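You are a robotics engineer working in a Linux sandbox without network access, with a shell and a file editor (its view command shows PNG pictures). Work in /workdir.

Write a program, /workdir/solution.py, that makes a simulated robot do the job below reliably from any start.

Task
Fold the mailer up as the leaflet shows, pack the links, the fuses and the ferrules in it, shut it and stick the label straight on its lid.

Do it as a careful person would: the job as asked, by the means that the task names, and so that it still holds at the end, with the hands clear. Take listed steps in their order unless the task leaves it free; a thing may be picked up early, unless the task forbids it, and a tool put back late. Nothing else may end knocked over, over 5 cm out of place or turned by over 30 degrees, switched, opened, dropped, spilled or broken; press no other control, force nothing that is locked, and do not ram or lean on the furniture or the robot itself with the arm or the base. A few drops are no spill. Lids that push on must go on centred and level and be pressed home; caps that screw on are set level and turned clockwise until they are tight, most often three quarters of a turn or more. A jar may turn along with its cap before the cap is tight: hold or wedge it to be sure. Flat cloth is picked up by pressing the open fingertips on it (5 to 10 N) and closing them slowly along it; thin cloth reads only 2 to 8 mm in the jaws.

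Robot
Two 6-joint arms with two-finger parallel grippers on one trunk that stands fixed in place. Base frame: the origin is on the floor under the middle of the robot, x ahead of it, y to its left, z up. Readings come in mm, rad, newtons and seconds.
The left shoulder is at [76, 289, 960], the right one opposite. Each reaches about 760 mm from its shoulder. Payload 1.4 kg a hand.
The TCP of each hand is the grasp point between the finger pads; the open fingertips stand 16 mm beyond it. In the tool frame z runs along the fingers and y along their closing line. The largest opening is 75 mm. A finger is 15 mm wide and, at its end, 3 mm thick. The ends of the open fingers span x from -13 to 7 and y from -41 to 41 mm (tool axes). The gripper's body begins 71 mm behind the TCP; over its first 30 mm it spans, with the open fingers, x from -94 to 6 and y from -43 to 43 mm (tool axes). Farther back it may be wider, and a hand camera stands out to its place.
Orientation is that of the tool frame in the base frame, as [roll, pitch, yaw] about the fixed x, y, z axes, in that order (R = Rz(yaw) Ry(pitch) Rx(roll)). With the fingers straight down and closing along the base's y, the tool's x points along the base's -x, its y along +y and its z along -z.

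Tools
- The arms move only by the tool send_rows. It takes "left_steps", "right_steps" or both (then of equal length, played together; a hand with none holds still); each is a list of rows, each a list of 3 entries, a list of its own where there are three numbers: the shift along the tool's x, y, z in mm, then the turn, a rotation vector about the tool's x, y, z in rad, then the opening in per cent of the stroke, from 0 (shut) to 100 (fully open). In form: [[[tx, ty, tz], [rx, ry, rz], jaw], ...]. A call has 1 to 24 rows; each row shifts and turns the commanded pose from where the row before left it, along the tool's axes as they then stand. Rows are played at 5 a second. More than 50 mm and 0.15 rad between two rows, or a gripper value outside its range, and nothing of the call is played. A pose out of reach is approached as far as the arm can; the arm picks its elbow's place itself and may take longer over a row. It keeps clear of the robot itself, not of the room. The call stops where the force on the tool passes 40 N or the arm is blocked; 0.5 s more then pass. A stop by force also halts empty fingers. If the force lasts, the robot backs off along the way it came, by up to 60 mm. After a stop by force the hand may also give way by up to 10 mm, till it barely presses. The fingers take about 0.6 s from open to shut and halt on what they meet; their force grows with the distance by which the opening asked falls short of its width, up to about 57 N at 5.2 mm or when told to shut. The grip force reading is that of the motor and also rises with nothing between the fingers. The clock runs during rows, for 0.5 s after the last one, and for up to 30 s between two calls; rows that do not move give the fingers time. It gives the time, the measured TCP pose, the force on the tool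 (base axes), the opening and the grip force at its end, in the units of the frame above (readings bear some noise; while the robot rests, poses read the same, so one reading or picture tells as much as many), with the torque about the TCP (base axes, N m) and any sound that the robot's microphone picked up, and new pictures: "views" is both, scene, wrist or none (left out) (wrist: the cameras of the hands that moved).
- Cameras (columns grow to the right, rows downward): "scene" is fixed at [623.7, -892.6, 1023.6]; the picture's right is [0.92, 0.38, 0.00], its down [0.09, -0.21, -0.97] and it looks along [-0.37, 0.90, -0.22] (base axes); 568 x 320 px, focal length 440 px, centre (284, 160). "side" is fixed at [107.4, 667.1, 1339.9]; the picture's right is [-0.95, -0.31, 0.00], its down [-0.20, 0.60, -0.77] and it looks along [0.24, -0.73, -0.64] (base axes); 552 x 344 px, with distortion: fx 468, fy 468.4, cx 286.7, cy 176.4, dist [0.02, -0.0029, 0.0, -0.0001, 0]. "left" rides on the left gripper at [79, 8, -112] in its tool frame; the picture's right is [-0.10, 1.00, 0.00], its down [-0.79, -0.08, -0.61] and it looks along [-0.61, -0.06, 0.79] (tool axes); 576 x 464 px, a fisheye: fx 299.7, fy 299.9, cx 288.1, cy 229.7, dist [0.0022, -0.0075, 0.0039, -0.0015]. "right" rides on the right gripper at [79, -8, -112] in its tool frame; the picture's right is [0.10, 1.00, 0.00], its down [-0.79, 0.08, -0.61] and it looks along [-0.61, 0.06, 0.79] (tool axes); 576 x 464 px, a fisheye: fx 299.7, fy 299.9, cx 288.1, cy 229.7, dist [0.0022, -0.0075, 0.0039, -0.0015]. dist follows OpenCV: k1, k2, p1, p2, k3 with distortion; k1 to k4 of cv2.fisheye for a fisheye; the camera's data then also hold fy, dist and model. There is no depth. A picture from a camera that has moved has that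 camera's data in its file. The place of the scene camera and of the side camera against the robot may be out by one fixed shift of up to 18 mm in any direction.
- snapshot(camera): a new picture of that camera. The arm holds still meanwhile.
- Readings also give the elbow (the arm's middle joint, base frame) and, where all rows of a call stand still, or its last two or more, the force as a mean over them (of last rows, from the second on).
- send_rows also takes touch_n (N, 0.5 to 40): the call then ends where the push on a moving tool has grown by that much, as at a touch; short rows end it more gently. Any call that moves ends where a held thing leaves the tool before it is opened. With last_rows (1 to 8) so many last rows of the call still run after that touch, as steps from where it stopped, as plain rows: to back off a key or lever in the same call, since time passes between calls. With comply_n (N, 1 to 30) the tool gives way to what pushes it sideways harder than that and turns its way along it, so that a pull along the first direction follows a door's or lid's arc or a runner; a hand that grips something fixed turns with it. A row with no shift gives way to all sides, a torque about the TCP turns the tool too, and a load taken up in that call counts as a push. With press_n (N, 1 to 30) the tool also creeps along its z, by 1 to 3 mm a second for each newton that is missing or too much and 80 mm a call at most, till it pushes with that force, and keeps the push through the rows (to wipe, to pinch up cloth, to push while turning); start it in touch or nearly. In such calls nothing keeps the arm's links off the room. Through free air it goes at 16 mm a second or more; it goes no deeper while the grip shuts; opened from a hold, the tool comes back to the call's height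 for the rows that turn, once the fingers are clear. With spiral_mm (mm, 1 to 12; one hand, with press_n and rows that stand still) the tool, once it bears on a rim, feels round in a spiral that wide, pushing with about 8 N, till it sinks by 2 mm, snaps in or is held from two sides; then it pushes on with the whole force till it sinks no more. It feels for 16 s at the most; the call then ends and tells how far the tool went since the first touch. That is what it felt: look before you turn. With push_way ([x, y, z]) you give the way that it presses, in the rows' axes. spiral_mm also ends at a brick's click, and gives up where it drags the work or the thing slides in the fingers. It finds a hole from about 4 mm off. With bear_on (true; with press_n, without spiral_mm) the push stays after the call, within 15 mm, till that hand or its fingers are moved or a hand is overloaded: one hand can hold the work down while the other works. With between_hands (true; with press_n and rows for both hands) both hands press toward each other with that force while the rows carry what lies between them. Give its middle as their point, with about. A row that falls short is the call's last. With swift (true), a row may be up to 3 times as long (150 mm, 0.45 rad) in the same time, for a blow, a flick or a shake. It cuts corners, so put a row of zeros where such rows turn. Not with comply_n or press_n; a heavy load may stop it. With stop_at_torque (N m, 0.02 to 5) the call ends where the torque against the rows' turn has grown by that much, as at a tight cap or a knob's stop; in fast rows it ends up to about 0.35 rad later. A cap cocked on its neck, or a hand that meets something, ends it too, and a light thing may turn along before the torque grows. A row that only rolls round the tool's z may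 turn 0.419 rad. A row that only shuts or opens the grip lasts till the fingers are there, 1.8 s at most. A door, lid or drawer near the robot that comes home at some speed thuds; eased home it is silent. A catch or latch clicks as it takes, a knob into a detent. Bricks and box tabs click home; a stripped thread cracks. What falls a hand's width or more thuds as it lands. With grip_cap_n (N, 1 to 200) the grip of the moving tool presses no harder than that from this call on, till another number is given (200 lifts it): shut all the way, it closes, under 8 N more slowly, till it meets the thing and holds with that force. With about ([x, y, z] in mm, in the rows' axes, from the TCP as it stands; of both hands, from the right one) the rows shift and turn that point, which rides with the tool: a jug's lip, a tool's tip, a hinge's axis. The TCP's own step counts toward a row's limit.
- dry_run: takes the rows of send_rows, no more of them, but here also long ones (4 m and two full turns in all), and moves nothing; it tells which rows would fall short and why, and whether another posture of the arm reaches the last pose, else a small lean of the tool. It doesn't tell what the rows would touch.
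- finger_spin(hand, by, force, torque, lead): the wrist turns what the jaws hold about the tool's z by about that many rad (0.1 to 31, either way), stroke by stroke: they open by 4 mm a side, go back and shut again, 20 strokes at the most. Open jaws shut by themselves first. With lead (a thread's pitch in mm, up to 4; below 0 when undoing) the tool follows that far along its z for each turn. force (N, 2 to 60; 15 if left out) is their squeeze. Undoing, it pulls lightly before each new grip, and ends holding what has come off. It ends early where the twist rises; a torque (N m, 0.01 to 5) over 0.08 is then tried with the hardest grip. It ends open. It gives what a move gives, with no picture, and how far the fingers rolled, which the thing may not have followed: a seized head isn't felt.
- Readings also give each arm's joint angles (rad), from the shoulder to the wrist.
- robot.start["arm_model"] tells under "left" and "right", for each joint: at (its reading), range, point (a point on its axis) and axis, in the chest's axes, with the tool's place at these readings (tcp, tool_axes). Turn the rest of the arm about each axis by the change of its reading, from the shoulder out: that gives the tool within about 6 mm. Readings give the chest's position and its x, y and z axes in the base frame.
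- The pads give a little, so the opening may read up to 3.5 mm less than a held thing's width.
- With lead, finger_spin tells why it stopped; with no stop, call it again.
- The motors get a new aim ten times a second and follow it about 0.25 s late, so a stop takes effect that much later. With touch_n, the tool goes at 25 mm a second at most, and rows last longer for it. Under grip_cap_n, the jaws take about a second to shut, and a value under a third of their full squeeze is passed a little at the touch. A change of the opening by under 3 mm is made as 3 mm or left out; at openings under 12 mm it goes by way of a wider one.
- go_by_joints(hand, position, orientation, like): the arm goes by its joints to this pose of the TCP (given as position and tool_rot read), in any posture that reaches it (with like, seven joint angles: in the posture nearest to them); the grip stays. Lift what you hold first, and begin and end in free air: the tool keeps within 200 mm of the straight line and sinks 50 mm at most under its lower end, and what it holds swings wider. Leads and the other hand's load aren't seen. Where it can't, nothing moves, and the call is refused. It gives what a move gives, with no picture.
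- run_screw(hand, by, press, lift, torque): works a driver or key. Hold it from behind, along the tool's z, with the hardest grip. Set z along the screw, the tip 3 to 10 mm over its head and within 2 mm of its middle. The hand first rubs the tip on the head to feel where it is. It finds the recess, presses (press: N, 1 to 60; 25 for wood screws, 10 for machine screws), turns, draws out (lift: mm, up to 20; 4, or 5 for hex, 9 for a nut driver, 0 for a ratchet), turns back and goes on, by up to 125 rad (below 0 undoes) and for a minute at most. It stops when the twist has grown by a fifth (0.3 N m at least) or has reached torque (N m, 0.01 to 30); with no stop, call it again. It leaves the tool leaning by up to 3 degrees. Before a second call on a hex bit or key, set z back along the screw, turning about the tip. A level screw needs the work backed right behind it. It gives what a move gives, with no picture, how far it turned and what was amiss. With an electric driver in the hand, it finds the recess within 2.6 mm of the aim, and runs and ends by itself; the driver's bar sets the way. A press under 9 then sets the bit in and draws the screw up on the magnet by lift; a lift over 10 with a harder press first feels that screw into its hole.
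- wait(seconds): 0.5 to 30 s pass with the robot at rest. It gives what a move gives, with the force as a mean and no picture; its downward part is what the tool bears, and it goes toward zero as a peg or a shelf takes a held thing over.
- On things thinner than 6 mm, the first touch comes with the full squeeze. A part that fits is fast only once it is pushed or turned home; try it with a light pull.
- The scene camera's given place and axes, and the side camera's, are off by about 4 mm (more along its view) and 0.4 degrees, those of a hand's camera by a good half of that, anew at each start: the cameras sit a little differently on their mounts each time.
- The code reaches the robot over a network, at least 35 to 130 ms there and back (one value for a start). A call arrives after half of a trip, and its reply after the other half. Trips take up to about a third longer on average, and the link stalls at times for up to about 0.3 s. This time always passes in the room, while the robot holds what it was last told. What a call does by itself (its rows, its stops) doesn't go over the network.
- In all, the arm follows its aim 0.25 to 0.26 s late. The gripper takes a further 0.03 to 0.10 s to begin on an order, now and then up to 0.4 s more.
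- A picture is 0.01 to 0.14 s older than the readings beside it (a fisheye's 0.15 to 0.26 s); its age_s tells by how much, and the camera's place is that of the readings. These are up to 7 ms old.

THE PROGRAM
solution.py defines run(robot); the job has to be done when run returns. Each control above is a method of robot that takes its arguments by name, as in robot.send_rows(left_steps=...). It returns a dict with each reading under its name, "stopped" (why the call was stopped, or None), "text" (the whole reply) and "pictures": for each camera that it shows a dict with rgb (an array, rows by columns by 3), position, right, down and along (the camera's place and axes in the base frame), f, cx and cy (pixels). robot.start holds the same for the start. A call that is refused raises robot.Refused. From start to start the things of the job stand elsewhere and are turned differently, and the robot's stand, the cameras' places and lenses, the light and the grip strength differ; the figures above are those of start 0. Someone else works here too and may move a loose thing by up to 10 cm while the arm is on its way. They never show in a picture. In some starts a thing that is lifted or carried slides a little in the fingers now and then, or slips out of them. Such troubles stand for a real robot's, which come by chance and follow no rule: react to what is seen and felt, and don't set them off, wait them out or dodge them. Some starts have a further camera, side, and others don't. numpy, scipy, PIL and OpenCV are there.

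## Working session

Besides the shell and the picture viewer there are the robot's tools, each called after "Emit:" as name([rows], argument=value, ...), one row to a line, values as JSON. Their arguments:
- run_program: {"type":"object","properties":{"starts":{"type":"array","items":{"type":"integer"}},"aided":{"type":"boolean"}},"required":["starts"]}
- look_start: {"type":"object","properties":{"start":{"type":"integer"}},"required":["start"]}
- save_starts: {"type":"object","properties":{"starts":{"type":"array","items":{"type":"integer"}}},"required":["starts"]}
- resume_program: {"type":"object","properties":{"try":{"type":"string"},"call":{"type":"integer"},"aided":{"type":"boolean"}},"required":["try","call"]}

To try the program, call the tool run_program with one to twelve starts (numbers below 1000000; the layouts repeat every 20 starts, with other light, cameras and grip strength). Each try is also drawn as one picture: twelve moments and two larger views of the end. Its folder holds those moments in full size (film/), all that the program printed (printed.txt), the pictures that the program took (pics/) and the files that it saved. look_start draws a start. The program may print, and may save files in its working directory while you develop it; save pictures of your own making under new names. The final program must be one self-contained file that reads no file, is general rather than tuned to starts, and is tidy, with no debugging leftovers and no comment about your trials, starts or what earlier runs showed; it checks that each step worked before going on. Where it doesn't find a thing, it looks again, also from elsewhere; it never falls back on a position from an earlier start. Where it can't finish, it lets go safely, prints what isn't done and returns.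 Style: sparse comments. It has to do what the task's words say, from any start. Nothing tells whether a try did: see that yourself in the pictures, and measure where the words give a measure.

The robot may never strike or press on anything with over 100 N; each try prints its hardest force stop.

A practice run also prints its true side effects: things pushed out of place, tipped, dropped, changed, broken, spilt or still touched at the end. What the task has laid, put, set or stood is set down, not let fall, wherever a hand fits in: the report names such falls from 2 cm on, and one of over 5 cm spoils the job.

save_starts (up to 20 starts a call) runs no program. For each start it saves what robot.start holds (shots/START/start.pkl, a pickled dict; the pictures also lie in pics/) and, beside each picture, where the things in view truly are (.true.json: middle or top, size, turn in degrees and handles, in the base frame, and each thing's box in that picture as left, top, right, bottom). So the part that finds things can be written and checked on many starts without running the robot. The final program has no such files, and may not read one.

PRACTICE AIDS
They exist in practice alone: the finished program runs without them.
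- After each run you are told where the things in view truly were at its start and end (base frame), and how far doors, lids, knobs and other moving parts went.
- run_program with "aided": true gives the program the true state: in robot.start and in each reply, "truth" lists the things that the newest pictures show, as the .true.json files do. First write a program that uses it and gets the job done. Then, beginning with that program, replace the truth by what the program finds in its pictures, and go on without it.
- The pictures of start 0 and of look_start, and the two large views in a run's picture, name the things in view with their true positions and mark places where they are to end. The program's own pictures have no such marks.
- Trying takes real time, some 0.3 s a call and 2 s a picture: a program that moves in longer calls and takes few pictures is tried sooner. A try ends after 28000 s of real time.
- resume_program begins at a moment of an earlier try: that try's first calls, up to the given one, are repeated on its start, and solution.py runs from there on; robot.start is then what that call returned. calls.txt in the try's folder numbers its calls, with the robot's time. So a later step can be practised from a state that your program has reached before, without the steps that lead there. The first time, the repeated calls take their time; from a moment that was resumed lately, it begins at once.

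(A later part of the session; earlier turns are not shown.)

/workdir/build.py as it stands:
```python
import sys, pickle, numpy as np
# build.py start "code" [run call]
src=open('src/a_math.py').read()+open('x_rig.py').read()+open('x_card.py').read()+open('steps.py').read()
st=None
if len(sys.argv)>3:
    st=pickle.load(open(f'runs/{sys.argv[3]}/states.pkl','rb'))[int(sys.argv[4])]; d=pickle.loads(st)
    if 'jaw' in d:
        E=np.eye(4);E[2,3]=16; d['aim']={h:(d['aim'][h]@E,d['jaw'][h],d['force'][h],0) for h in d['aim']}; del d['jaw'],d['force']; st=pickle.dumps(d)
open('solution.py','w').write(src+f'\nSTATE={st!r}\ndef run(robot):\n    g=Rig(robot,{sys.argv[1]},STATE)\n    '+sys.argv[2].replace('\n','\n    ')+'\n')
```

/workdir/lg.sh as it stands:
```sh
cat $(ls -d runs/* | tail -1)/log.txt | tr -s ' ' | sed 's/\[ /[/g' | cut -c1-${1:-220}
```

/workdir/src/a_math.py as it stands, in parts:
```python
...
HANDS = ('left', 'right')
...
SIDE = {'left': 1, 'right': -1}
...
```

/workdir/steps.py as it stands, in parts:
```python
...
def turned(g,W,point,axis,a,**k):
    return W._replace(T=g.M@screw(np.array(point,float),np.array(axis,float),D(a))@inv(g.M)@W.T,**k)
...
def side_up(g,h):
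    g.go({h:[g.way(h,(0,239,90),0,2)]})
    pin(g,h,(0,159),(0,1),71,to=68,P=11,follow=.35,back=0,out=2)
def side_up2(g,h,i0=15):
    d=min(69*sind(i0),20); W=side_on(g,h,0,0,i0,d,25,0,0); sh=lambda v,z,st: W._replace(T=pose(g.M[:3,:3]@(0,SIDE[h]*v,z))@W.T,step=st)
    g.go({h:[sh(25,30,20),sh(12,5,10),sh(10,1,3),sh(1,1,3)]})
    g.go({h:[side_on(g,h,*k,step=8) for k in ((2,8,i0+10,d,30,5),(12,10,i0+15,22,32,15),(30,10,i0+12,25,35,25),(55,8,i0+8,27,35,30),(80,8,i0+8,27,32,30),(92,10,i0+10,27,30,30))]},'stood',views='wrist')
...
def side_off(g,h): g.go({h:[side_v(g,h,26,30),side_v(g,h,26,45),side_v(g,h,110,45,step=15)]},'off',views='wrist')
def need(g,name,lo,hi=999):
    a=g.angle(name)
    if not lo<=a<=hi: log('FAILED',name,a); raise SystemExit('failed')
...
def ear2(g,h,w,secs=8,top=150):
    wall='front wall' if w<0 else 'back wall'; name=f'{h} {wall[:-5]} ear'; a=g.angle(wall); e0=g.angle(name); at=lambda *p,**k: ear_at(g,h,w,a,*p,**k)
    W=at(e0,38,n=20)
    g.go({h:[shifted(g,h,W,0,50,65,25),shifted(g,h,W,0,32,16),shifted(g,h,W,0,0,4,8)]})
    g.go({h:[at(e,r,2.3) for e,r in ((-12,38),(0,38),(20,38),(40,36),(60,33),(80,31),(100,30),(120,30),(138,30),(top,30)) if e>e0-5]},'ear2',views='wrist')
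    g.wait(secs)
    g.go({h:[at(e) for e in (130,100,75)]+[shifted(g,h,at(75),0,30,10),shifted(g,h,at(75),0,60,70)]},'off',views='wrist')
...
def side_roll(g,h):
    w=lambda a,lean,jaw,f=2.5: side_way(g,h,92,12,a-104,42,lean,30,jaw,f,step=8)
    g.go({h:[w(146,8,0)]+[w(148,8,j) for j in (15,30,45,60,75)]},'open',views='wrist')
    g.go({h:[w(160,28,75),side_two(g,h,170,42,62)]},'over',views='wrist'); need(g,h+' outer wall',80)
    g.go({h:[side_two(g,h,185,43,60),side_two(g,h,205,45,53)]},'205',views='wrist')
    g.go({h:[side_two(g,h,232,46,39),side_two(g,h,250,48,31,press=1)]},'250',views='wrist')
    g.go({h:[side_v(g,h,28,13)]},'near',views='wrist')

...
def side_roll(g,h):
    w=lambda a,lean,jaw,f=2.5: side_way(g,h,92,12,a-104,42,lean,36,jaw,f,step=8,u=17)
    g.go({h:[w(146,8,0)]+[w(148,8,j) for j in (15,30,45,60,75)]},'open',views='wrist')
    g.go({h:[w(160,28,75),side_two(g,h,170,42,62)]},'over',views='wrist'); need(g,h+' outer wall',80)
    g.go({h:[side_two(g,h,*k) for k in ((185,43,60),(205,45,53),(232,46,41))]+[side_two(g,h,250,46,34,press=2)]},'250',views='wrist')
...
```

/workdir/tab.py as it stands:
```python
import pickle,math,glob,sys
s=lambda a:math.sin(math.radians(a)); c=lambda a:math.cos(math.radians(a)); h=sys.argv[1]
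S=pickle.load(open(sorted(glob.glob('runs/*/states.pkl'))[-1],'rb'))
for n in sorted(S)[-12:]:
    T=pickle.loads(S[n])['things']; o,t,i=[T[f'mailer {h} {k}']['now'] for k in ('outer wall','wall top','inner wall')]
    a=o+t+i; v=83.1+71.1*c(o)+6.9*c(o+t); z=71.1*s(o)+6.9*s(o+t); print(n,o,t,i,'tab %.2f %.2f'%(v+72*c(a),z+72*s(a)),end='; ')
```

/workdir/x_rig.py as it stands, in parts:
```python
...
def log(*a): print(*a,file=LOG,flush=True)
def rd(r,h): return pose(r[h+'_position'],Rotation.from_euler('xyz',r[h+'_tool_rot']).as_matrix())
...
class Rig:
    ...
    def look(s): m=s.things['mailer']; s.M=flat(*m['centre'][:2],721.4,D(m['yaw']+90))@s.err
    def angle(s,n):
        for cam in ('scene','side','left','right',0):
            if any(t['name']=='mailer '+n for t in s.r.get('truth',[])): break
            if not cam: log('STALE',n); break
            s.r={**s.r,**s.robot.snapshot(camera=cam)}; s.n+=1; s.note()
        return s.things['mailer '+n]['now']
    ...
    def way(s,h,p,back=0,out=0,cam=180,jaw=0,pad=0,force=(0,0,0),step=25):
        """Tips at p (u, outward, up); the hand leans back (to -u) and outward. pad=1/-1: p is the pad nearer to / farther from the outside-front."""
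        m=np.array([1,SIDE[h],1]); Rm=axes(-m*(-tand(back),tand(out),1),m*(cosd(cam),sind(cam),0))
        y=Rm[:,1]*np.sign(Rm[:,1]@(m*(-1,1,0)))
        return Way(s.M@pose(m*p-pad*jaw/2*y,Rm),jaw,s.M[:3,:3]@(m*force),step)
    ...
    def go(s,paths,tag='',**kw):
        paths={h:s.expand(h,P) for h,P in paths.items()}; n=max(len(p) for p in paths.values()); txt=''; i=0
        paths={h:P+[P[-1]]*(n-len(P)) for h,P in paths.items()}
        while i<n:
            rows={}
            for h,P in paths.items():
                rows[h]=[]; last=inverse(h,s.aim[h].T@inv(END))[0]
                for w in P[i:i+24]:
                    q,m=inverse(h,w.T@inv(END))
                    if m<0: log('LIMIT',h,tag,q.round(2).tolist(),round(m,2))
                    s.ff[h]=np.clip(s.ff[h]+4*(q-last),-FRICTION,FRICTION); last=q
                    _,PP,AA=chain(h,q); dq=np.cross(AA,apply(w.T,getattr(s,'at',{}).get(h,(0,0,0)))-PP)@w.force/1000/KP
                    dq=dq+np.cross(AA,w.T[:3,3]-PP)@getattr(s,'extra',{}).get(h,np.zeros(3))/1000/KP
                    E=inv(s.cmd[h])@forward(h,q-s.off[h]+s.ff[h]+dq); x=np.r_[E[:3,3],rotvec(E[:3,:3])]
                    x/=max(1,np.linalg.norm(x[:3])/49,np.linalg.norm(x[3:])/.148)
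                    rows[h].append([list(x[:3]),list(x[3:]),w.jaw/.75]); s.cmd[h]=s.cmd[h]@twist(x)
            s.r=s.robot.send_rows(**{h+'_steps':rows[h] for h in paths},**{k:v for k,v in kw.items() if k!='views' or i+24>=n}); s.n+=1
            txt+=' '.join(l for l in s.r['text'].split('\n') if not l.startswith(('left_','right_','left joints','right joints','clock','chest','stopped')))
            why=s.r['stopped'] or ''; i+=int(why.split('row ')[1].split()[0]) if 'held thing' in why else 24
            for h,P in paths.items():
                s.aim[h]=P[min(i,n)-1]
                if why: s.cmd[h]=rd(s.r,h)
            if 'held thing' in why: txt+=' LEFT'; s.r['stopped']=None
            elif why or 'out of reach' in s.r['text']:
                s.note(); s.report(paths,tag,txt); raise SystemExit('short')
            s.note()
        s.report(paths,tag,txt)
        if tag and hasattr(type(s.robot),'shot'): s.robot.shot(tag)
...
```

```bash
cd /workdir && ./lg.sh 200; python3 tab.py left
```

```text
122 roll5 l e[1 -4 -1] F[-2 1 1] [-1 0] 0 back=89 front=89 Lfront_ear=90 Linner=122 Louter=90 Lwall_top=54 Rback_ear=-24 Rfront_ear=-14 
[14.5 78. 20.1] 13.5 3.1
123 roll8 l e[1 -4 0] F[-1 2 3] [0 0] 0 1 back=89 front=89 Lfront_ear=90 Linner=122 Louter=90 Lwall_top=56 Rback_ear=-24 Rfront_ear=-14 
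[14.7 79.1 21.7] 13.7 4.0
124 roll11 l e[1 -4 0] F[-2 3 3] [0 0] -1 1 back=89 front=89 Lfront_ear=90 Linner=121 Louter=90 Lwall_top=59 Rback_ear=-24 Rfront_ear=-14 
[15.1 80.7 22. ] 14.1 5.8
125 palm8 l e[2 -3 0] F[-1 1 10] [0 0] -1 back=89 front=89 Lfront_ear=90 Linner=120 Louter=90 Lwall_top=60 Rback_ear=-24 Rfront_ear=-14 
[16.2 82.4 16.1] 14.6 9.5
126 palm14 l e[1 -4 -1] F[-2 0 16] [0 0] -1 back=89 front=89 Lfront_ear=90 Linner=119 Louter=90 Lwall_top=61 Rback_ear=-24 Rfront_ear=-14 
[15.5 81.7 14.3] 14.6 9.6
127 palm20 l e[1 -4 -3] F[0 0 21] [0 0] -1 back=89 front=89 Lfront_ear=90 Linner=118 Louter=90 Lwall_top=62 Rback_ear=-24 Rfront_ear=-14 
[14.6 81.4 13. ] 14.6 9.3
128 palm26 l e[-2 -3 -5] F[-1 0 25] [0 0] -1 back=89 front=89 Lfront_ear=90 Linner=117 Louter=90 Lwall_top=63 Rback_ear=-24 Rfront_ear=-14 
[11.8 82.8 11. ] 14.6 8.9
130 eased l e[2 -2 0] F[3 -2 -4] [-1 4] 0 3 back=88 front=89 Lfront_ear=90 Linner=117 Louter=90 Lwall_top=51 Rback_ear=-24 Rfront_ear=-14 Router=2 LEFT
131 off l e[-1 0 -1] F[0 0 0] [-11 13] -1 back=86 Lfront_ear=90 Linner=72 Lwall_top=35 Rback_ear=-24 Rfront_ear=-14 
121 90.4 53.9 122.7 tab 73.23 3.22; 122 90.4 53.9 122.3 tab 72.73 3.25; 123 90.4 56.0 121.7 tab 74.47 2.96; 124 90.4 58.9 120.6 tab 76.54 2.62; 125 90.4 60.1 119.5 tab 76.60 2.50; 126 90.3 60.8 118.8 tab 76.56 2.43; 127 90.3 61.9 117.8 tab 76.62 2.32; 128 90.3 62.6 117.2 tab 76.71 2.24; 129 90.3 55.3 120.4 tab 72.01 3.17; 130 89.8 51.1 117.4 tab 63.39 4.95; 131 89.8 35.1 72.5 tab 10.70 55.23; 
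```

```bash
cd /workdir; python3 build.py 16 "g.look(); h=L
def w(z,F,roll=0,jaw=14):
    W=g.way(h,(14,79.7,z),38,0,180,jaw,force=(0,-.3*F,-F),step=5)
    return turned(g,W,(0,SIDE[h]*79,74),(SIDE[h],0,0),roll)
def show(): log(g.local(h),g.r[h+'_gripper_width'],g.r[h+'_grasp_force'])
g.at={h:(6,0,-88)}
g.go({h:[w(17,0),w(16,6),w(16,6)]},'land',views='wrist'); show()
for r,j in ((7,22),(11,22),(15,22)):
    g.go({h:[w(16,6,r,j)]*3},f'roll{r}',views='wrist'); show()
for F in (12,18,24):
    g.go({h:[w(14,F,15,22)]*3},f'palm{F}',views='wrist'); show()
g.go({h:[w(16,8,0,22),w(17,0,0,22),w(21,0,0,30),w(28,0,0,40)]},'eased',views='wrist'); g.at={}; side_off(g,h)" 059_start16 121
```

```text
(no output)
```

Emit:
resume_program(try="059_start16", call=121, aided=true)

```text
start 16: the program ran to its end; ended at 289 s after 9 calls; force stops 0; side effects: mb box is still touched; picture: runs/069_start16/film.png
truly, at the start (base frame, mm): mailer middle [324.0, 10.0, 721.0], turned -87.0 degrees; links middle [565.0, -179.0, 737.0], turned -4.0 degrees; mailer inside top [328.0, 10.0, 723.0], turned -87.0 degrees; fuses middle [560.0, -257.0, 737.0], turned -4.0 degrees; ferrules middle [554.0, -334.0, 737.0], turned -4.0 degrees; label middle [441.0, 424.0, 795.0], turned -91.0 degrees; mailer left outer wall middle [318.0, 129.0, 721.0], turned to -0.0 degrees (shut 90.0, open 0.0); mailer left wall top middle [316.0, 168.0, 721.0], turned to -0.0 degrees (shut 90.0, open 0.0); mailer left back ear middle [404.0, 117.0, 721.0], turned to 0.0 degrees (shut 90.0, open 0.0); mailer left front ear middle [233.0, 109.0, 721.0], turned to -0.0 degrees (shut 90.0, open 0.0); mailer left inner wall middle [314.0, 206.0, 721.0], turned to -0.0 degrees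 (shut 90.0, open 0.0); mailer back wall middle [411.0, 15.0, 721.0], turned to -0.0 degrees (shut 90.0, open 0.0); mailer front wall middle [237.0, 6.0, 721.0], turned to 0.0 degrees (shut 90.0, open 0.0); mailer left lid wing middle [491.0, 117.0, 721.0], turned to 0.0 degrees (shut 90.0, open 0.0); mailer lid middle [496.0, 19.0, 721.0], turned to -0.0 degrees (shut 90.0, open 0.0); mailer right outer wall middle [330.0, -109.0, 721.0], turned to -0.0 degrees (shut 90.0, open 0.0)
truly, at the end (base frame, mm): mailer middle [372.0, 13.0, 721.0], turned -90.0 degrees; links middle [565.0, -179.0, 737.0], turned -4.0 degrees; mailer inside top [376.0, 13.0, 723.0], turned -90.0 degrees; fuses middle [560.0, -257.0, 737.0], turned -4.0 degrees; ferrules middle [554.0, -334.0, 737.0], turned -4.0 degrees; label middle [441.0, 424.0, 795.0], turned -91.0 degrees; mailer right outer wall middle [371.0, -106.0, 722.0], turned to 0.0 degrees (shut 90.0, open 0.0); mailer left wall top middle [372.0, 93.0, 792.0], turned to 93.2 degrees (shut 90.0, open 0.0); mailer left lid wing middle [426.0, 111.0, 842.0], turned to 1.4 degrees (shut 90.0, open 0.0); mailer right back ear middle [432.0, -88.0, 755.0], turned to -23.5 degrees (shut 90.0, open 0.0); mailer right front ear middle [313.0, -88.0, 755.0], turned to -14.5 degrees (shut 90.0, open 0.0); mailer left inner wall middle [372.0, 89.0, 758.0], turned to 86.2 degrees (shut 90.0, open 0.0); mailer left outer wall middle [372.0, 97.0, 757.0], turned to 89.6 degrees (shut 90.0, open 0.0); mailer right wall top middle [370.0, -145.0, 722.0], turned to 0.9 degrees (shut 90.0, open 0.0); mailer left front ear middle [343.0, 93.0, 756.0], turned to 89.4 degrees (shut 90.0, open 0.0); mailer back wall middle [424.0, 13.0, 757.0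], turned to 88.6 degrees (shut 90.0, open 0.0)
truly, parts that move: mailer left outer wall turns from 90 (shut) to 0 (open) degrees: -0 at the start, -0 to 90.4 on the way, 89.6 at the end; mailer left wall top turns from 90 (shut) to 0 (open) degrees: -0 at the start, -0 to 94.1 on the way, 93.2 at the end; mailer left back ear turns from 90 (shut) to 0 (open) degrees: 0 at the start, 0 to 0 on the way, 0 at the end; mailer left front ear turns from 90 (shut) to 0 (open) degrees: -0 at the start, -0 to 90.2 on the way, 89.4 at the end; mailer left inner wall turns from 90 (shut) to 0 (open) degrees: -0 at the start, -0 to 122.7 on the way, 86.2 at the end; mailer back wall turns from 90 (shut) to 0 (open) degrees: -0 at the start, -0 to 88.6 on the way, 88.6 at the end; mailer front wall turns from 90 (shut) to 0 (open) degrees: 0 at the start, 0 to 88.7 on the way, 88.6 at the end; mailer left lid wing turns from 90 (shut) to 0 (open) degrees: 0 at the start, 0 to 1.4 on the way, 1.4 at the end
```

```bash
cd /workdir && ./lg.sh 200; python3 tab.py left
```

```text
122 land l e[1 -3 0] F[0 2 7] [0 0] 0 back=88 front=89 Lfront_ear=90 Linner=120 Louter=90 Lwall_top=56 Rback_ear=-24 Rfront_ear=-14 
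[14.9 76.7 16.1] 12.3 1.3
123 roll7 l e[0 -8 0] F[-1 2 5] [0 0] 0 back=88 front=89 Lfront_ear=90 Linner=117 Louter=90 Lwall_top=56 Rback_ear=-24 Rfront_ear=-14 
[14.5 78.3 16.1] 22.2 0.5
124 roll11 l e[0 -9 -1] F[-1 2 6] [0 0] 0 back=88 front=89 Lfront_ear=90 Linner=118 Louter=90 Lwall_top=59 Rback_ear=-24 Rfront_ear=-14 
[14.2 81.7 16. ] 22.2 1.0
125 roll15 l e[0 -11 -2] F[-1 2 6] [0 0] 0 back=88 front=89 Lfront_ear=90 Linner=119 Louter=90 Lwall_top=61 Rback_ear=-24 Rfront_ear=-14 
[14.3 84. 16.1] 22.4 1.1
126 palm12 l e[0 -13 -3] F[-1 1 11] [0 0] 0 back=88 front=89 Lfront_ear=90 Linner=99 Louter=90 Lwall_top=80 Rback_ear=-24 Rfront_ear=-14 heard: click
[14.1 82.4 13.3] 22.4 1.6
127 palm18 l e[-1 -15 -5] F[1 2 14] [0 0] 0 back=88 front=89 Lfront_ear=90 Linner=91 Louter=90 Lwall_top=90 Rback_ear=-24 Rfront_ear=-14 
[13. 80.1 11.4] 22.6 2.4
128 palm24 l e[-1 -16 -6] F[1 3 21] [0 0] 0 back=88 front=89 Lfront_ear=90 Linner=86 Louter=90 Lwall_top=94 Rback_ear=-24 Rfront_ear=-14 
[12.7 79.3 10.2] 23.0 4.5
129 eased l e[-1 1 0] F[0 0 -2] [0 0] 0 back=89 front=89 Lfront_ear=89 Linner=86 Louter=90 Lwall_top=93 Rback_ear=-24 Rfront_ear=-14 
130 off l e[-1 1 -1] F[0 0 -2] [0 0] 0 back=89 Lfront_ear=89 Linner=86 Louter=90 Lwall_top=93 Rback_ear=-24 Rfront_ear=-14 
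121 90.4 53.9 122.7 tab 73.23 3.22; 122 90.3 56.1 120.4 tab 72.96 3.03; 123 90.2 56.2 117.3 tab 69.20 3.35; 124 90.3 58.6 118.5 tab 73.55 2.74; 125 90.4 60.8 118.9 tab 76.68 2.42; 126 90.3 80.4 98.9 tab 75.42 0.22; 127 90.3 89.6 90.7 tab 76.58 -0.88; 128 90.3 94.1 86.2 tab 76.60 -1.43; 129 89.6 93.2 86.2 tab 75.45 -1.23; 130 89.6 93.2 86.2 tab 75.45 -1.23; 
```

```bash
cd /workdir
cat >> steps.py <<'E'

def side_latch(g,h):
    def w(z,F,roll=0,jaw=14): return turned(g,g.way(h,(14,79.7,z),38,0,180,jaw,force=(0,-.3*F,-F),step=5),(0,SIDE[h]*79,74),(SIDE[h],0,0),roll)
    g.go({h:[w(24,0,0,15)]},'low',views='wrist'); g.at={h:(6,0,-88)}
    g.go({h:[w(17,0),w(16,6),w(16,6)]},'land',views='wrist')
    g.go({h:[w(16,6,r,22) for r in (7,12,17,17)]},'roll',views='wrist')
    g.go({h:[w(14,F,17,22) for F in (12,12,16,16)]},'palm',views='wrist'); ok='click' in g.r['text']
    g.go({h:[w(16,8,0,22),w(17,0,0,22),w(21,0,0,30),w(28,0,0,40)]},'eased',views='wrist'); g.at={}; side_off(g,h)
    return ok
E
cat d.py scan.py | cut -c1-260; cat src/a_math.py | cut -c1-200
```

```text
import sys,os
from rep import *
exec(open('x_rig.py').read()+open('x_card.py').read()+open('steps.py').read())
def begin(name=None,**k):
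    r=Robot(**k)
    if name:
        st,gs=pickle.load(open(f'st/{name}.pkl','rb')); r.__dict__.update(st); r.start=r.reply(); return r,Rig(r,0,gs)
    return r,Rig(r,0)
def keep(name,r,g): os.makedirs('st',exist_ok=True); pickle.dump((r.save(),g.state()),open(f'st/{name}.pkl','wb'))
def cheat(r,name,a):
    i=r.names.index(name); r.c[i]=(a-.7)/1.115; r.j[i]=a+9; r.d.qpos[r.ja[i]]=D(a); r.tick(100)
def place(r,g,x,y,yaw=0,**ang):
    d=r.d; d.qpos[:3]=np.array([x,y,721.4])/1000; d.qpos[3:7]=[cosd(yaw/2),0,0,sind(yaw/2)]; d.qvel[:]=0; g.M=flat(x,y,721.4,D(yaw))
    for n,a in ang.items():
        for i,m in enumerate(r.names):
            if n.replace('_',' ') in m and not(n=='lid' and m!='lid'): r.c[i]=(a-.7)/1.115*(a>0); r.j[i]=a; d.qpos[r.ja[i]]=D(a); r.peak[i]=max(a/.6+11,0)*(a>0)
def clear(r,ways,lim=30,draw=None):
    "least distances: arms, slab, card vs non-tip parts, table; joint margin"
    m,d=r.m,r.d; mg=9
    for h,w in ways.items():
        q,k=inverse(h,w.T@inv(END)); mg=min(mg,k); a=m.joint(h+'0').qposadr[0]; d.qpos[a:a+8]=np.r_[q-JOINT_ZERO,w.jaw/2000,w.jaw/2000]
    mujoco.mj_kinematics(m,d); G={h:[i for i in range(m.ngeom) if m.geom(i).name.startswith(h+' ') and m.geom(i).name.split()[1][:4] in('fore','moto','palm','neck','came','fing','stal')] for h in ways}
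    nm=lambda i:m.geom(i).name.replace('left ','L').replace('right ','R').replace('finger','f').replace(' wall','')
    def least(A,B):
        k,a,b=min((mujoco.mj_geomDistance(m,d,a,b,.06,None)*1000 or 99,a,b) for a in A for b in B); return f'{nm(a)}/{nm(b)} {k:.0f}; ' if k<lim else ''
    t=least(*G.values()) if len(G)>1 else ''
    for h in G:
        B=[i for i in G[h] if 'finger0' not in m.geom(i).name]; t+=least([i for i in G[h] if 'fore' not in m.geom(i).name],[r.slabg])+least(B,range(1,18))+least([i for i in B if 'finger1' not in m.geom(i).name],[0])
    if draw: r.shot(draw)
    return t+(f'JOINT {mg:.2f}' if mg<.12 else '')
if __name__=='__main__':
    try: exec(sys.argv[1])
    finally:
        print(open('log.txt').read().replace('base/Rf0+','').replace('base/Rf0-','').replace('base/Lf0+','').replace('base/Lf0-','').replace('[ ]','').replace('  ',' '))
        if r.frames: r.sheet()
from d import *
FP=np.array([(0,2,-3.5),(16,4.5,-13),(30,7,-22),(50,15,-38),(68,23,-62),(76,23.5,-94),(87,23.5,-94)])
def _grid(P,st=5):
    P=np.array(P,float); G=np.stack(np.meshgrid(np.arange(P[:,0].min(),P[:,0].max(),st),np.arange(P[:,1].min(),P[:,1].max(),st)),-1).reshape(-1,2)
    G=G[[cv2.pointPolygonTest(np.float32(P),tuple(map(float,p)),False)>0 for p in G]]
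    Ed=np.vstack([np.linspace(a,b,int(np.linalg.norm(a-b)/2)+2) for a,b in zip(P,np.roll(P,1,0))]); G=np.vstack([G.reshape(-1,2),Ed]); return np.c_[G,np.zeros(len(G))]
GRID={n:_grid(PAN[n][4]) for n in PAN}
def frames(ang):
    F={'base':np.eye(4)}
    for n,(par,at,ax,_,_) in PAN.items():
        if par: F[n]=F[par]@screw(np.array([*at,0.]),np.array([*ax,0.]),D(ang(n)))
    return F
def card(M,**A):
    def ang(n):
        a=0
        for k,v in A.items():
            if k.replace('_',' ') in n and not(k=='lid' and n!='lid'): a=v
        return a
    F=frames(ang); return {n:apply(M@F[n],GRID[n]) for n in PAN}
def seg(P,a,b): t=np.clip((P-a)@(b-a)/((b-a)@(b-a)),0,1); return np.linalg.norm(P-a-t[:,None]*(b-a),axis=1)
def box(P,c,h): q=abs(P-c)-h; return np.linalg.norm(np.maximum(q,0),axis=1)+np.minimum(q.max(1),0)
def cyl(P,a,b,r):
    e=unit(b-a); t=(P-a)@e; q=np.c_[np.linalg.norm(P-a-t[:,None]*e,axis=1)-r,abs(t-np.linalg.norm(b-a)/2)-np.linalg.norm(b-a)/2]; return np.linalg.norm(np.maximum(q,0),axis=1)+np.minimum(q.max(1),0)
def links(h,T):
    q,mg=inverse(h,T); A=pose((0,300*SIDE[h],0)); ways=np.array([[0,0,-SIDE[h]],[0,1,0],[0,1,0],[0,1,0]],float); out=[]
    for at,w,a in zip(JOINT_AT,ways,q-JOINT_ZERO): A=A@screw(at,w,a); out.append(A)
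    return apply(out[2],[(140,0,1284),(325,0,1284)]),apply(out[3],[(399,0,1320),(399,0,1380)]),apply(out[3],[(325,0,1284),(399,0,1330)]),mg
def sdf(h,w,P,tip=12):
    T=w.T@inv(END); Q=apply(inv(T),P); d=16-Q[:,2]; y=abs(Q[:,1])-w.jaw/2; fo,mo,li,mg=links(h,T); A=np.array
    q=np.c_[np.maximum(tip-d,d-87),np.maximum(Q[:,0]-6,(np.interp(d,FP[:,0],FP[:,2])-Q[:,0])*.75),np.maximum(-y,(y-np.interp(d,FP[:,0],FP[:,1]))*.95)]
    return {'finger':np.linalg.norm(np.maximum(q,0),axis=1)+np.minimum(q.max(1),0),'palm':box(Q,(-44,0,-82),(50,42,11)),'neck':cyl(Q,A([-44,0,-90.]),A([-44,0,-190.]),29),'camera':np.minimum(box(Q,(84,8*SIDE[h],-118),(12,12,12)),seg(Q,A([-20,0,-118.]),A([79,8*S
def skin(h,w):
    T=w.T@inv(END); fo,mo,li,mg=links(h,T); j=w.jaw/2
    P=[(x,s*(j+t),16-d) for d,t,x0 in FP for x in (x0,(x0+6)/2,6) for s in (1,-1)]+[(x,y,z) for x in (-94,-44,6) for y in (-42,0,42) for z in (-71,-93)]+[(84+a,8*SIDE[h]+b,-118+c) for a in (-12,12) for b in (-12,12) for c in (-12,12)]
    B=np.vstack([apply(T,[(-44,0,z) for z in range(-110,-171,-20)]),np.linspace(mo[0],mo[0]+(mo[1]-mo[0])*.7,3),np.linspace(*li,3)]); F=np.linspace(*fo,8)
    return np.vstack([apply(T,P),B,F]),np.r_[np.zeros(len(P)),np.full(len(B)+len(F),30)],mg
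def least(ways,C,skip=(),tip=12,n=1):
    o=[]; names=[k for k in C if k not in skip]; P=np.vstack([C[k] for k in names]); who=np.repeat(names,[len(C[k]) for k in names]); S={h:skin(h,w) for h,w in ways.items()}
    for h,w in ways.items():
        for k,v in sdf(h,w,P,tip).items(): i=v.argmin(); o.append((v[i]-1.4,h[0].upper()+k+'/'+who[i].replace('left ','L').replace('right ','R').replace(' wall','')))
        Q,rad,mg=S[h]; o+=[(mg*200,h[0]+'joint'),((box(Q,(72,0,825),(100,400,35))-rad)[:-8].min()-12,h[0]+'slab'),((Q[:,2]-rad)[18:].min()-720,h[0]+'table')]
    if len(ways)>1: o.append((arms(ways)[0]-15,'arms'))
    o=[(round(a),b) for a,b in sorted(o)]; return o[0] if n==1 else o[:n]
def rig(x=372,y=0,yaw=0):
    g=Rig.__new__(Rig); g.M=flat(x,y,721.4,D(yaw)); return g
def cmdway(h,w):
    q,m=inverse(h,w.T@inv(END)); _,PP,AA=chain(h,q)
    return w._replace(T=forward(h,q+np.cross(AA,w.T[:3,3]-PP)@w.force/1000/KP)@END)
def arms(ways,start=0):
    from fitcap import armgap
    return armgap({h:forward(h,inverse(h,cmdway(h,w).T@inv(END))[0]-CAL[start,h]) for h,w in ways.items()},{h:w.jaw for h,w in ways.items()})
import math

import cv2
import numpy as np
from scipy.ndimage import map_coordinates
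from scipy.spatial.transform import Rotation

HANDS = ('left', 'right')
UP = np.array([0.0, 0.0, 1.0])
TIP = 16.0


# ---------------------------------------------------------------- geometry

def unit(v):
    v = np.asarray(v, float)
    return v / np.linalg.norm(v)


def rot(v):
    return cv2.Rodrigues(np.asarray(v, float))[0]


def rotvec(R):
    return Rotation.from_matrix(R).as_rotvec()


def pose(p=(0, 0, 0), R=None):
    T = np.eye(4)
    T[:3, 3] = p
    if R is not None:
        T[:3, :3] = R
    return T


def inv(T):
    return pose(-T[:3, :3].T @ T[:3, 3], T[:3, :3].T)


def apply(T, P):
    return np.asarray(P, float) @ T[:3, :3].T + T[:3, 3]


def screw(point, axis, angle):
    R = rot(np.asarray(axis, float) * angle)
    return pose(point - R @ point, R)


def twist(x):
    return pose(x[:3], rot(x[3:6]))


def gap(A, B):
    return np.r_[B[:3, 3] - A[:3, 3], rotvec(B[:3, :3] @ A[:3, :3].T)]


def blend(A, B, s):
    d = gap(A, B) * s
    return pose(A[:3, 3] + d[:3], rot(d[3:]) @ A[:3, :3])


def axes(z, x):
    z = unit(z)
    x = unit(x - z * np.dot(x, z))
    return np.c_[x, np.cross(z, x), z]


def flat(x, y, z, yaw):
    return pose((x, y, z), rot(UP * yaw))


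def yaw_of(T):
    return math.atan2(T[1, 0], T[0, 0])


def wrap(a):
    return (a + math.pi) % (2 * math.pi) - math.pi


# -------------------------------------------------------------- kinematics

SIDE = {'left': 1, 'right': -1}
JOINT_AT = np.array([[60, 0, 919.1], [80, 0, 960], [80, 0, 1224], [325, 0, 1284], [399, 0, 1323.5], [434.3, 0, 1284]])
JOINT_ZERO = np.array([0, 0, math.pi / 2, 0, math.pi / 2, 0])
JOINT_LOW = np.array([-2.583, -1.535, 0.035, -1.535, 0.035, -2.059])
JOINT_HIGH = np.array([3.019, 2.059, 3.054, 1.535, 3.106, 2.059])
TOOL_ZERO = pose((565.3, 0, 1240), axes((1, 0, 0), (0, 0, -1)))
UPPER, FORE, FORE_TILT = 264.0, math.hypot(245, 60), math.atan2(60, 245)


def chain(hand, q):
    """The tool's pose, and each joint's point and axis, at joint angles q."""
    s = SIDE[hand]
    ways = np.array([[0, 0, -s], [0, 1, 0], [0, 1, 0], [0, 1, 0], [0, 0, s], [-s, 0, 0]], float)
    T = pose((0, 300 * s, 0))
    points, turned = [], []
    for at, way, angle in zip(JOINT_AT, ways, q - JOINT_ZERO):
        points.append(apply(T, at))
        turned.append(T[:3, :3] @ way)
        T = T @ screw(at, way, angle)
    return T @ TOOL_ZERO, np.array(points), np.array(turned)


def forward(hand, q):
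    return chain(hand, q)[0]


def inverse(hand, T):
    """Elbow-up joint angles for a tool pose, and their least margin to a limit (negative: out of reach)."""
    s = SIDE[hand]
    w = apply(T, (-44, 0, -166.3)) - (60, 300 * s, 960)
    heading = math.atan2(w[1], w[0])
    R = rot(-UP * heading) @ T[:3, :3]
    z = R[:, 2]
    pitch = math.atan2(-z[2], z[0])
    pitch += 2 * math.pi * (pitch < -2)
    swing = math.asin(np.clip(z[1], -1, 1))
    x = rot(-UP * swing) @ rot((0, -pitch, 0)) @ R[:, 0]
    roll = math.atan2(x[1], -x[2])
    r = math.hypot(w[0], w[1]) - 20 - 74 * math.cos(pitch)
    h = w[2] + 74 * math.sin(pitch)
    c = (r * r + h * h - UPPER ** 2 - FORE ** 2) / (2 * UPPER * FORE)
    bend = math.acos(np.clip(c, -1, 1))
    lean = math.atan2(r, h) - math.atan2(FORE * math.sin(bend), UPPER + FORE * math.cos(bend))
    elbow = bend + FORE_TILT
    q = np.array([-s * heading, lean, elbow, pitch - lean - elbow + math.pi / 2, math.pi / 2 + s * swing, -s * roll])
    margin = min((q - JOINT_LOW).min(), (JOINT_HIGH - q).min(), (0.97 - c) * 2)
    return q, margin
```

View /workdir/runs/069_start16/film.png

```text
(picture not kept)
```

```bash
cd /workdir && cat >> steps.py <<'E'
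def wall_hold(g,h,press=24):
    w=lambda z,**k: g.way(h,(0,78,76.4+z),5,40,90,50,**k)
    g.go({h:[w(50),w(14)]}); g.go({h:[w(0,step=4),w(0,force=(0,0,-5)),w(0,force=(0,-.25*press,-press))]},'held',views='wrist')
def second(g,h):
    ear2(g,h,1,top=150); g.look(); ear2(g,h,-1,top=150); g.look()
def side_all(g,h):
    side_up(g,h); g.look(); i0=g.angle(h+' inner wall')+g.angle(h+' wall top'); assert i0>8; side_up2(g,h,i0); g.look(); need(g,h+' outer wall',60)
    side_roll(g,h); g.look(); log('LATCH',side_latch(g,h))
E
python3 build.py 16 "g.look(); g.go({L:[g.way(L,(0,110,140),15,20,135,50)]}); release(g,R,30); g.go({R:[g.way(R,(0,130,70),9,45,110)]}); wall_hold(g,L); g.look(); second(g,R); g.go({R:[g.way(R,(0,200,140),10,20,135)]}); side_all(g,R)" 069_start16 130
```

```text
(no output)
```

Emit:
resume_program(try="069_start16", call=130, aided=true)

```text
start 16: the program crashed; ended at 362 s after 36 calls; force stops 0; side effects: mb box left roll is still touched; picture: runs/070_start16/film.png
truly, at the start (base frame, mm): mailer middle [324.0, 10.0, 721.0], turned -87.0 degrees; links middle [565.0, -179.0, 737.0], turned -4.0 degrees; mailer inside top [328.0, 10.0, 723.0], turned -87.0 degrees; fuses middle [560.0, -257.0, 737.0], turned -4.0 degrees; ferrules middle [554.0, -334.0, 737.0], turned -4.0 degrees; label middle [441.0, 424.0, 795.0], turned -91.0 degrees; mailer left outer wall middle [318.0, 129.0, 721.0], turned to -0.0 degrees (shut 90.0, open 0.0); mailer left wall top middle [316.0, 168.0, 721.0], turned to -0.0 degrees (shut 90.0, open 0.0); mailer left back ear middle [404.0, 117.0, 721.0], turned to 0.0 degrees (shut 90.0, open 0.0); mailer left front ear middle [233.0, 109.0, 721.0], turned to -0.0 degrees (shut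 90.0, open 0.0); mailer left inner wall middle [314.0, 206.0, 721.0], turned to -0.0 degrees (shut 90.0, open 0.0); mailer back wall middle [411.0, 15.0, 721.0], turned to -0.0 degrees (shut 90.0, open 0.0); mailer front wall middle [237.0, 6.0, 721.0], turned to 0.0 degrees (shut 90.0, open 0.0); mailer left lid wing middle [491.0, 117.0, 721.0], turned to 0.0 degrees (shut 90.0, open 0.0); mailer lid middle [496.0, 19.0, 721.0], turned to -0.0 degrees (shut 90.0, open 0.0); mailer right outer wall middle [330.0, -109.0, 721.0], turned to -0.0 degrees (shut 90.0, open 0.0)
truly, at the end (base frame, mm): mailer middle [408.0, 6.0, 721.0], turned -74.0 degrees; links middle [565.0, -179.0, 737.0], turned -4.0 degrees; mailer inside top [412.0, 8.0, 723.0], turned -74.0 degrees; fuses middle [560.0, -257.0, 737.0], turned -4.0 degrees; ferrules middle [554.0, -334.0, 737.0], turned -4.0 degrees; label middle [441.0, 424.0, 795.0], turned -91.0 degrees; mailer left wall top middle [386.0, 83.0, 792.0], turned to 93.1 degrees (shut 90.0, open 0.0); mailer left outer wall middle [385.0, 86.0, 757.0], turned to 90.4 degrees (shut 90.0, open 0.0); mailer left inner wall middle [387.0, 79.0, 757.0], turned to 86.3 degrees (shut 90.0, open 0.0); mailer left front ear middle [358.0, 75.0, 756.0], turned to 91.1 degrees (shut 90.0, open 0.0); mailer left back ear middle [414.0, 91.0, 756.0], turned to 91.1 degrees (shut 90.0, open 0.0); mailer left lid wing middle [434.0, 116.0, 842.0], turned to -1.4 degrees (shut 90.0, open 0.0); mailer right lid wing middle [483.0, -74.0, 842.0], turned to 11.7 degrees (shut 90.0, open 0.0); mailer front wall middle [358.0, -8.0, 757.0], turned to 88.7 degrees (shut 90.0, open 0.0); mailer lid middle [460.0, 22.0, 842.0], turned to -1.5 degrees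 (shut 90.0, open 0.0); mailer back wall middle [458.0, 21.0, 757.0], turned to 89.3 degrees (shut 90.0, open 0.0)
truly, parts that move: mailer left outer wall turns from 90 (shut) to 0 (open) degrees: -0 at the start, -0 to 90.4 on the way, 90.4 at the end; mailer left wall top turns from 90 (shut) to 0 (open) degrees: -0 at the start, -0 to 94.1 on the way, 93.1 at the end; mailer left back ear turns from 90 (shut) to 0 (open) degrees: 0 at the start, 0 to 91.2 on the way, 91.1 at the end; mailer left front ear turns from 90 (shut) to 0 (open) degrees: -0 at the start, -0 to 91.2 on the way, 91.1 at the end; mailer left inner wall turns from 90 (shut) to 0 (open) degrees: -0 at the start, -0 to 122.7 on the way, 86.3 at the end; mailer back wall turns from 90 (shut) to 0 (open) degrees: -0 at the start, -0 to 90.5 on the way, 89.3 at the end; mailer front wall turns from 90 (shut) to 0 (open) degrees: 0 at the start, 0 to 88.7 on the way, 88.7 at the end; mailer left lid wing turns from 90 (shut) to 0 (open) degrees: 0 at the start, -1.5 to 1.4 on the way, -1.4 at the end
Traceback (most recent call last):
  File "solution.py", line 467, in run
    g.look(); g.go({L:[g.way(L,(0,110,140),15,20,135,50)]}); release(g,R,30); g.go({R:[g.way(R,(0,130,70),9,45,110)]}); wall_hold(g,L); g.look(); second(g,R); g.go({R:[g.way(R,(0,200,140),10,20,135)]}); side_all(g,R)
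                                                                                                                                                                                                           ~~~~~~~~^^^^^
  File "solution.py", line 461, in side_all
    side_up(g,h); g.look(); i0=g.angle(h+' inner wall')+g.angle(h+' wall top'); assert i0>8; side_up2(g,h,i0); g.look(); need(g,h+' outer wall',60)
                                                                                       ^^^^
AssertionError
```

```bash
cd /workdir && ./lg.sh 230 | sed 's/Lfront_ear=[0-9]* //; s/Lback_ear=[0-9]* //; s/Linner=[0-9]* //; s/Louter=[0-9]* //; s/Lwall_top=[0-9]* //'
```

```text
131 l e[-1 1 -4] F[-4 1 -1] [0 0] 0 back=89 front=89 Rback_ear=-24 Rfront_ear=-14 
132 r e[57 42 111] F[4 1 -2] [24 -1] 10 back=89 Rback_ear=-24 
133 r e[48 32 83] F[0 1 -2] [24 -1] 10 Rback_ear=-24 Rfront_ear=-14 
134 l e[1 2 -4] F[0 0 1] [24 -1] 10 back=89 front=89 
135 held l e[-6 2 -8] F[-2 6 24] [24 -1] 10 back=89 front=89 Rfront_ear=-14 
STALE right back ear
140 r e[63 38 124] F[10 0 -1] [0 0] 10 back=89 front=89 
141 ear2 r e[99 14 182] F[-2 -10 7] [7 5] 15 26 back=88 front=89 lid=-3 Rback_ear=-24 Rlid_wing=12 tuck_flap=3 the left forearm leant on something, up to 9 N
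143 off r e[50 19 100] F[2 1 -2] [11 -7] 16 back=90 front=89 Rback_ear=-24 Rlid_wing=17 the left forearm leant on something, up to 11 N
STALE right front ear
149 r e[76 32 82] F[0 -1 2] [0 0] 16 Rback_ear=-24 Rfront_ear=-14 Rlid_wing=17 Router=5 
150 ear2 r e[52 30 95] F[-4 -1 -1] [0 0] 16 back=89 Rlid_wing=12 
152 off r e[53 11 85] F[3 1 -1] [0 0] 16 back=89 front=89 Rlid_wing=12 
153 r e[35 6 79] F[-4 -1 -1] [0 0] 16 back=89 front=89 Rlid_wing=12 
154 r e[54 13 76] F[-7 -1 -1] [0 0] 16 back=89 front=89 Rlid_wing=12 
155 r e[84 37 66] F[-2 0 1] [0 0] 16 front=89 
156 pinned r e[73 95 80] F[3 0 0] l e[-3 -3 -7] F[-1 5 19] [0 0] 16 Rback_ear=-24 Rlid_wing=12 Router=5 
157 creased r e[58 35 78] F[4 0 -1] [0 -1] 16 back=89 front=89 Rlid_wing=12 
158 let r e[49 16 87] F[-5 1 -2] l e[-4 -2 -8] F[-1 4 21] [0 -1] 16 back=89 front=89 Rlid_wing=12 
STALE right inner wall
STALE right wall top
```

```bash
cd /workdir && ls runs/070_start16 && sed -n '95,135p' runs/070_start16/calls.txt | cut -c1-150; for r in 054 059; do echo == $r; cut -c1-110 runs/${r}_start16/log.txt | tail -22; done; grep -l LEFT runs/05[1-9]*/log.txt
```

```text
calls.txt
film
film.png
log.txt
pics
printed.txt
solution.py
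states.pkl
95 216.8 s snapshot
96 216.8 s snapshot
97 216.9 s snapshot
98 217.0 s snapshot
99 222.0 s send_rows
100 224.3 s send_rows
101 224.4 s snapshot
102 224.5 s snapshot
103 224.6 s snapshot
104 224.6 s snapshot
105 228.0 s send_rows
106 232.2 s send_rows
107 236.2 s send_rows
108 238.9 s send_rows
109 241.3 s send_rows
110 245.3 s send_rows
111 247.1 s send_rows
112 250.3 s send_rows
113 255.7 s send_rows
114 257.5 s send_rows
115 259.9 s send_rows
116 261.9 s send_rows
117 265.0 s send_rows
118 266.1 s send_rows
119 267.7 s send_rows
120 270.0 s send_rows
121 272.4 s send_rows
122 274.5 s send_rows
123 275.9 s send_rows
124 277.1 s send_rows
125 278.3 s send_rows
126 279.9 s send_rows
127 281.4 s send_rows
128 283.0 s send_rows
129 286.0 s send_rows
130 288.8 s send_rows
131 291.1 s send_rows
132 293.9 s send_rows
133 295.5 s send_rows
134 298.2 s send_rows
135 301.4 s send_rows
== 054
106 held r e[-6 -5 -1] F[ 1 -1 25]  [2 2] 0  back=89 front=89 Lfront_ear=99 Rback_ear=-24 Rfront_ear=-14 
107  l e[-2  1 -1] F[-1  0  0]  [2 2] 0  back=89 front=89 Rback_ear=-24 Rfront_ear=-14 
108  l e[-1  2 -2] F[0 1 7]  [2 2] 0  back=89 front=89 Rback_ear=-24 Rfront_ear=-14 
109 pinned l e[-2  6 -2] F[-1 14  6] r e[-7 -4  0] F[ 0 -4 26]  [2 2] 0  back=89 front=89 Rback_ear=-24 Rfront
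110 creased l e[ 0 -4 -1] F[ 1  2 -1]  [2 2] 0  back=89 front=89 Linner=61 Louter=5 Lwall_top=11 Rback_ear=-24
111 let l e[-1 -1  3] F[3 1 0] r e[-6 -5 -1] F[ 1 -3 26]  [2 2] 0  back=89 front=89 Linner=29 Rback_ear=-24 Rf
112  l e[ 0 12  0] F[0 5 2]  [0 0] 0  back=89 front=89 Linner=24 Rback_ear=-24 Rfront_ear=-14 
114 stood l e[ 1 -1  1] F[-1  2  2]  [-1  0] 0  Lfront_ear=99 Linner=56 Louter=84 Lwall_top=10 Rback_ear=-24 R
115 over l e[-1  7 -4] F[-1  1  2]  [0 0] 0  Lback_ear=102 Lfront_ear=99 Linner=125 Louter=22 Lwall_top=11 Rba
116 down l e[-3 16 -4] F[-2  2  2]  [0 0] 0  back=89 Lback_ear=102 Lfront_ear=99 Linner=144 Louter=14 Lwall_to
117 near l e[-2 -3  5] F[-3  2  5]  [0 0] 0  front=88 Lback_ear=106 Lfront_ear=97 Linner=155 Louter=31 Lwall_t
118 squeezed l e[-3 -1  4] F[-6  2  7]  [1 0] 0  front=89 Lback_ear=98 Lfront_ear=93 Linner=154 Louter=27 Lwal
119 low l e[-3  0  1] F[0 0 3]  [1 0] 0  back=89 Lback_ear=96 Lfront_ear=93 Linner=155 Louter=25 Lwall_top=14 
120 light l e[-2  1  1] F[-2  1  3]  [1 0] 0  back=89 Lback_ear=89 Lfront_ear=90 Linner=155 Louter=25 Lwall_to
121 palm10 l e[-3  2  2] F[-5  0 13]  [1 0] 0  back=92 Lback_ear=89 Lfront_ear=90 Linner=155 Louter=25 Lwall_t
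[16.9 81.7 17.8] 2.9
122 palm20 l e[-3  2 -4] F[-4 -1 14]  [1 0] 0  back=93 Lback_ear=89 Lfront_ear=90 Linner=154 Louter=24 Lwall_t
[17.5 82.  11.9] 2.9
123 both l e[-3  2 -4] F[-5 -1 16]  [1 0] 0  back=93 Lback_ear=89 Lfront_ear=90 Linner=154 Louter=25 Lwall_top
124 eased l e[ 3 -5  4] F[ 0 -1 -2]  [1 1] 0  back=89 Lback_ear=89 Lfront_ear=90 Linner=144 Louter=17 Lwall_to
125 off l e[0 3 2] F[ 0  0 -2]  [-3  2] 2  back=86 front=89 Lback_ear=89 Lfront_ear=90 Linner=93 Rback_ear=-24
126 snap scene  [-3  2] 2  back=86 front=89 Lback_ear=89 Lfront_ear=90 Linner=93 Rback_ear=-24 Rfront_ear=-14 
== 059
121 loose l e[ 4 -1  0] F[ 1 -1 -1]  [-1  1] 0  back=89 Lback_ear=90 Lfront_ear=90 Linner=123 Louter=90 Lwall_
122 palm12 l e[ 1  0 -1] F[-2 -1 13]  [-1  1] 0  back=89 Lback_ear=90 Lfront_ear=90 Linner=114 Louter=90 Lwall
[13.3 79.3 13.7] 13.5 [0.34, 0.34, 0.28]
123 palm20 l e[-2  0 -4] F[ 1 -2 19]  [-1  1] -1  back=89 Lback_ear=90 Lfront_ear=90 Linner=109 Louter=90 Lwal
[ 9.6 80.  10.6] 13.5 [0.32, 0.8, 0.21]
124 palm28 l e[-6  2 -9] F[ 2 -3 25]  [-1  1] -1  back=89 Lback_ear=90 Lfront_ear=90 Linner=109 Louter=90 Lwal
[ 6.  81.6  5.6] 13.5 [0.28, 1.2, 0.18]
125 palm32 l e[-6  3 -9] F[ 1 -2 26]  [-1  1] -1  back=89 Lback_ear=90 Lfront_ear=90 Linner=109 Louter=90 Lwal
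runs/056_start16/log.txt
runs/057_start16/log.txt
runs/058_start16/log.txt
```

```bash
cd /workdir
python3 - <<'E'
s=open('x_rig.py').read()
s=s.replace("""                s.aim[h]=P[min(i,n)-1]
                if why: s.cmd[h]=rd(s.r,h)
""","""                s.aim[h]=P[min(i,n)-1]
            if why:
                for h in HANDS:
                    s.cmd[h]=rd(s.r,h)
                    if h not in paths and s.aim[h].force.any(): paths[h]=[s.aim[h]]*n
""")
open('x_rig.py','w').write(s)
E
python3 build.py 16 "g.cmd[R]=rd(g.r,R); g.aim[R]=g.aim[R]._replace(force=np.zeros(3))
g.look(); g.go({L:[g.way(L,(0,110,140),15,20,135,50)]}); release(g,R,30); g.go({R:[g.way(R,(0,130,70),9,45,110)]}); wall_hold(g,L); g.look(); second(g,R); g.go({R:[g.way(R,(0,200,140),10,20,135)]}); side_all(g,R)" 069_start16 130
```

```text
(no output)
```

Emit:
resume_program(try="069_start16", call=130, aided=true)

```text
start 16: the program crashed; ended at 330 s after 20 calls; force stops 1, the hardest at 44 N; side effects: mb box left roll is still touched; picture: runs/071_start16/film.png
truly, at the start (base frame, mm): mailer middle [324.0, 10.0, 721.0], turned -87.0 degrees; links middle [565.0, -179.0, 737.0], turned -4.0 degrees; mailer inside top [328.0, 10.0, 723.0], turned -87.0 degrees; fuses middle [560.0, -257.0, 737.0], turned -4.0 degrees; ferrules middle [554.0, -334.0, 737.0], turned -4.0 degrees; label middle [441.0, 424.0, 795.0], turned -91.0 degrees; mailer left outer wall middle [318.0, 129.0, 721.0], turned to -0.0 degrees (shut 90.0, open 0.0); mailer left wall top middle [316.0, 168.0, 721.0], turned to -0.0 degrees (shut 90.0, open 0.0); mailer left back ear middle [404.0, 117.0, 721.0], turned to 0.0 degrees (shut 90.0, open 0.0); mailer left front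 ear middle [233.0, 109.0, 721.0], turned to -0.0 degrees (shut 90.0, open 0.0); mailer left inner wall middle [314.0, 206.0, 721.0], turned to -0.0 degrees (shut 90.0, open 0.0); mailer back wall middle [411.0, 15.0, 721.0], turned to -0.0 degrees (shut 90.0, open 0.0); mailer front wall middle [237.0, 6.0, 721.0], turned to 0.0 degrees (shut 90.0, open 0.0); mailer left lid wing middle [491.0, 117.0, 721.0], turned to 0.0 degrees (shut 90.0, open 0.0); mailer lid middle [496.0, 19.0, 721.0], turned to -0.0 degrees (shut 90.0, open 0.0); mailer right outer wall middle [330.0, -109.0, 721.0], turned to -0.0 degrees (shut 90.0, open 0.0)
truly, at the end (base frame, mm): mailer middle [380.0, 13.0, 721.0], turned -84.0 degrees; links middle [565.0, -179.0, 737.0], turned -4.0 degrees; mailer inside top [384.0, 13.0, 723.0], turned -84.0 degrees; fuses middle [560.0, -257.0, 737.0], turned -4.0 degrees; ferrules middle [554.0, -334.0, 737.0], turned -4.0 degrees; label middle [441.0, 424.0, 795.0], turned -91.0 degrees; mailer left wall top middle [371.0, 92.0, 792.0], turned to 93.1 degrees (shut 90.0, open 0.0); mailer right front ear middle [333.0, -95.0, 755.0], turned to -14.7 degrees (shut 90.0, open 0.0); mailer left outer wall middle [371.0, 96.0, 757.0], turned to 89.6 degrees (shut 90.0, open 0.0); mailer left inner wall middle [371.0, 89.0, 758.0], turned to 86.4 degrees (shut 90.0, open 0.0); mailer left back ear middle [400.0, 95.0, 756.0], turned to 89.9 degrees (shut 90.0, open 0.0); mailer left lid wing middle [424.0, 116.0, 842.0], turned to 1.4 degrees (shut 90.0, open 0.0); mailer right outer wall middle [393.0, -106.0, 722.0], turned to 0.0 degrees (shut 90.0, open 0.0); mailer right wall top middle [397.0, -144.0, 722.0], turned to 0.7 degrees (shut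 90.0, open 0.0); mailer lid middle [435.0, 19.0, 842.0], turned to -1.2 degrees (shut 90.0, open 0.0); mailer right inner wall middle [401.0, -182.0, 722.0], turned to 0.5 degrees (shut 90.0, open 0.0)
truly, parts that move: mailer left outer wall turns from 90 (shut) to 0 (open) degrees: -0 at the start, -0 to 90.4 on the way, 89.6 at the end; mailer left wall top turns from 90 (shut) to 0 (open) degrees: -0 at the start, -0 to 93.2 on the way, 93.1 at the end; mailer left back ear turns from 90 (shut) to 0 (open) degrees: 0 at the start, 0 to 91.1 on the way, 89.9 at the end; mailer left front ear turns from 90 (shut) to 0 (open) degrees: -0 at the start, -0 to 91.1 on the way, 91.1 at the end; mailer left inner wall turns from 90 (shut) to 0 (open) degrees: -0 at the start, -0 to 86.4 on the way, 86.4 at the end; mailer back wall turns from 90 (shut) to 0 (open) degrees: -0 at the start, -0 to 88.6 on the way, 88.1 at the end; mailer front wall turns from 90 (shut) to 0 (open) degrees: 0 at the start, 0 to 88.6 on the way, 88.1 at the end; mailer left lid wing turns from 90 (shut) to 0 (open) degrees: 0 at the start, 0 to 1.4 on the way, 1.4 at the end
short
```

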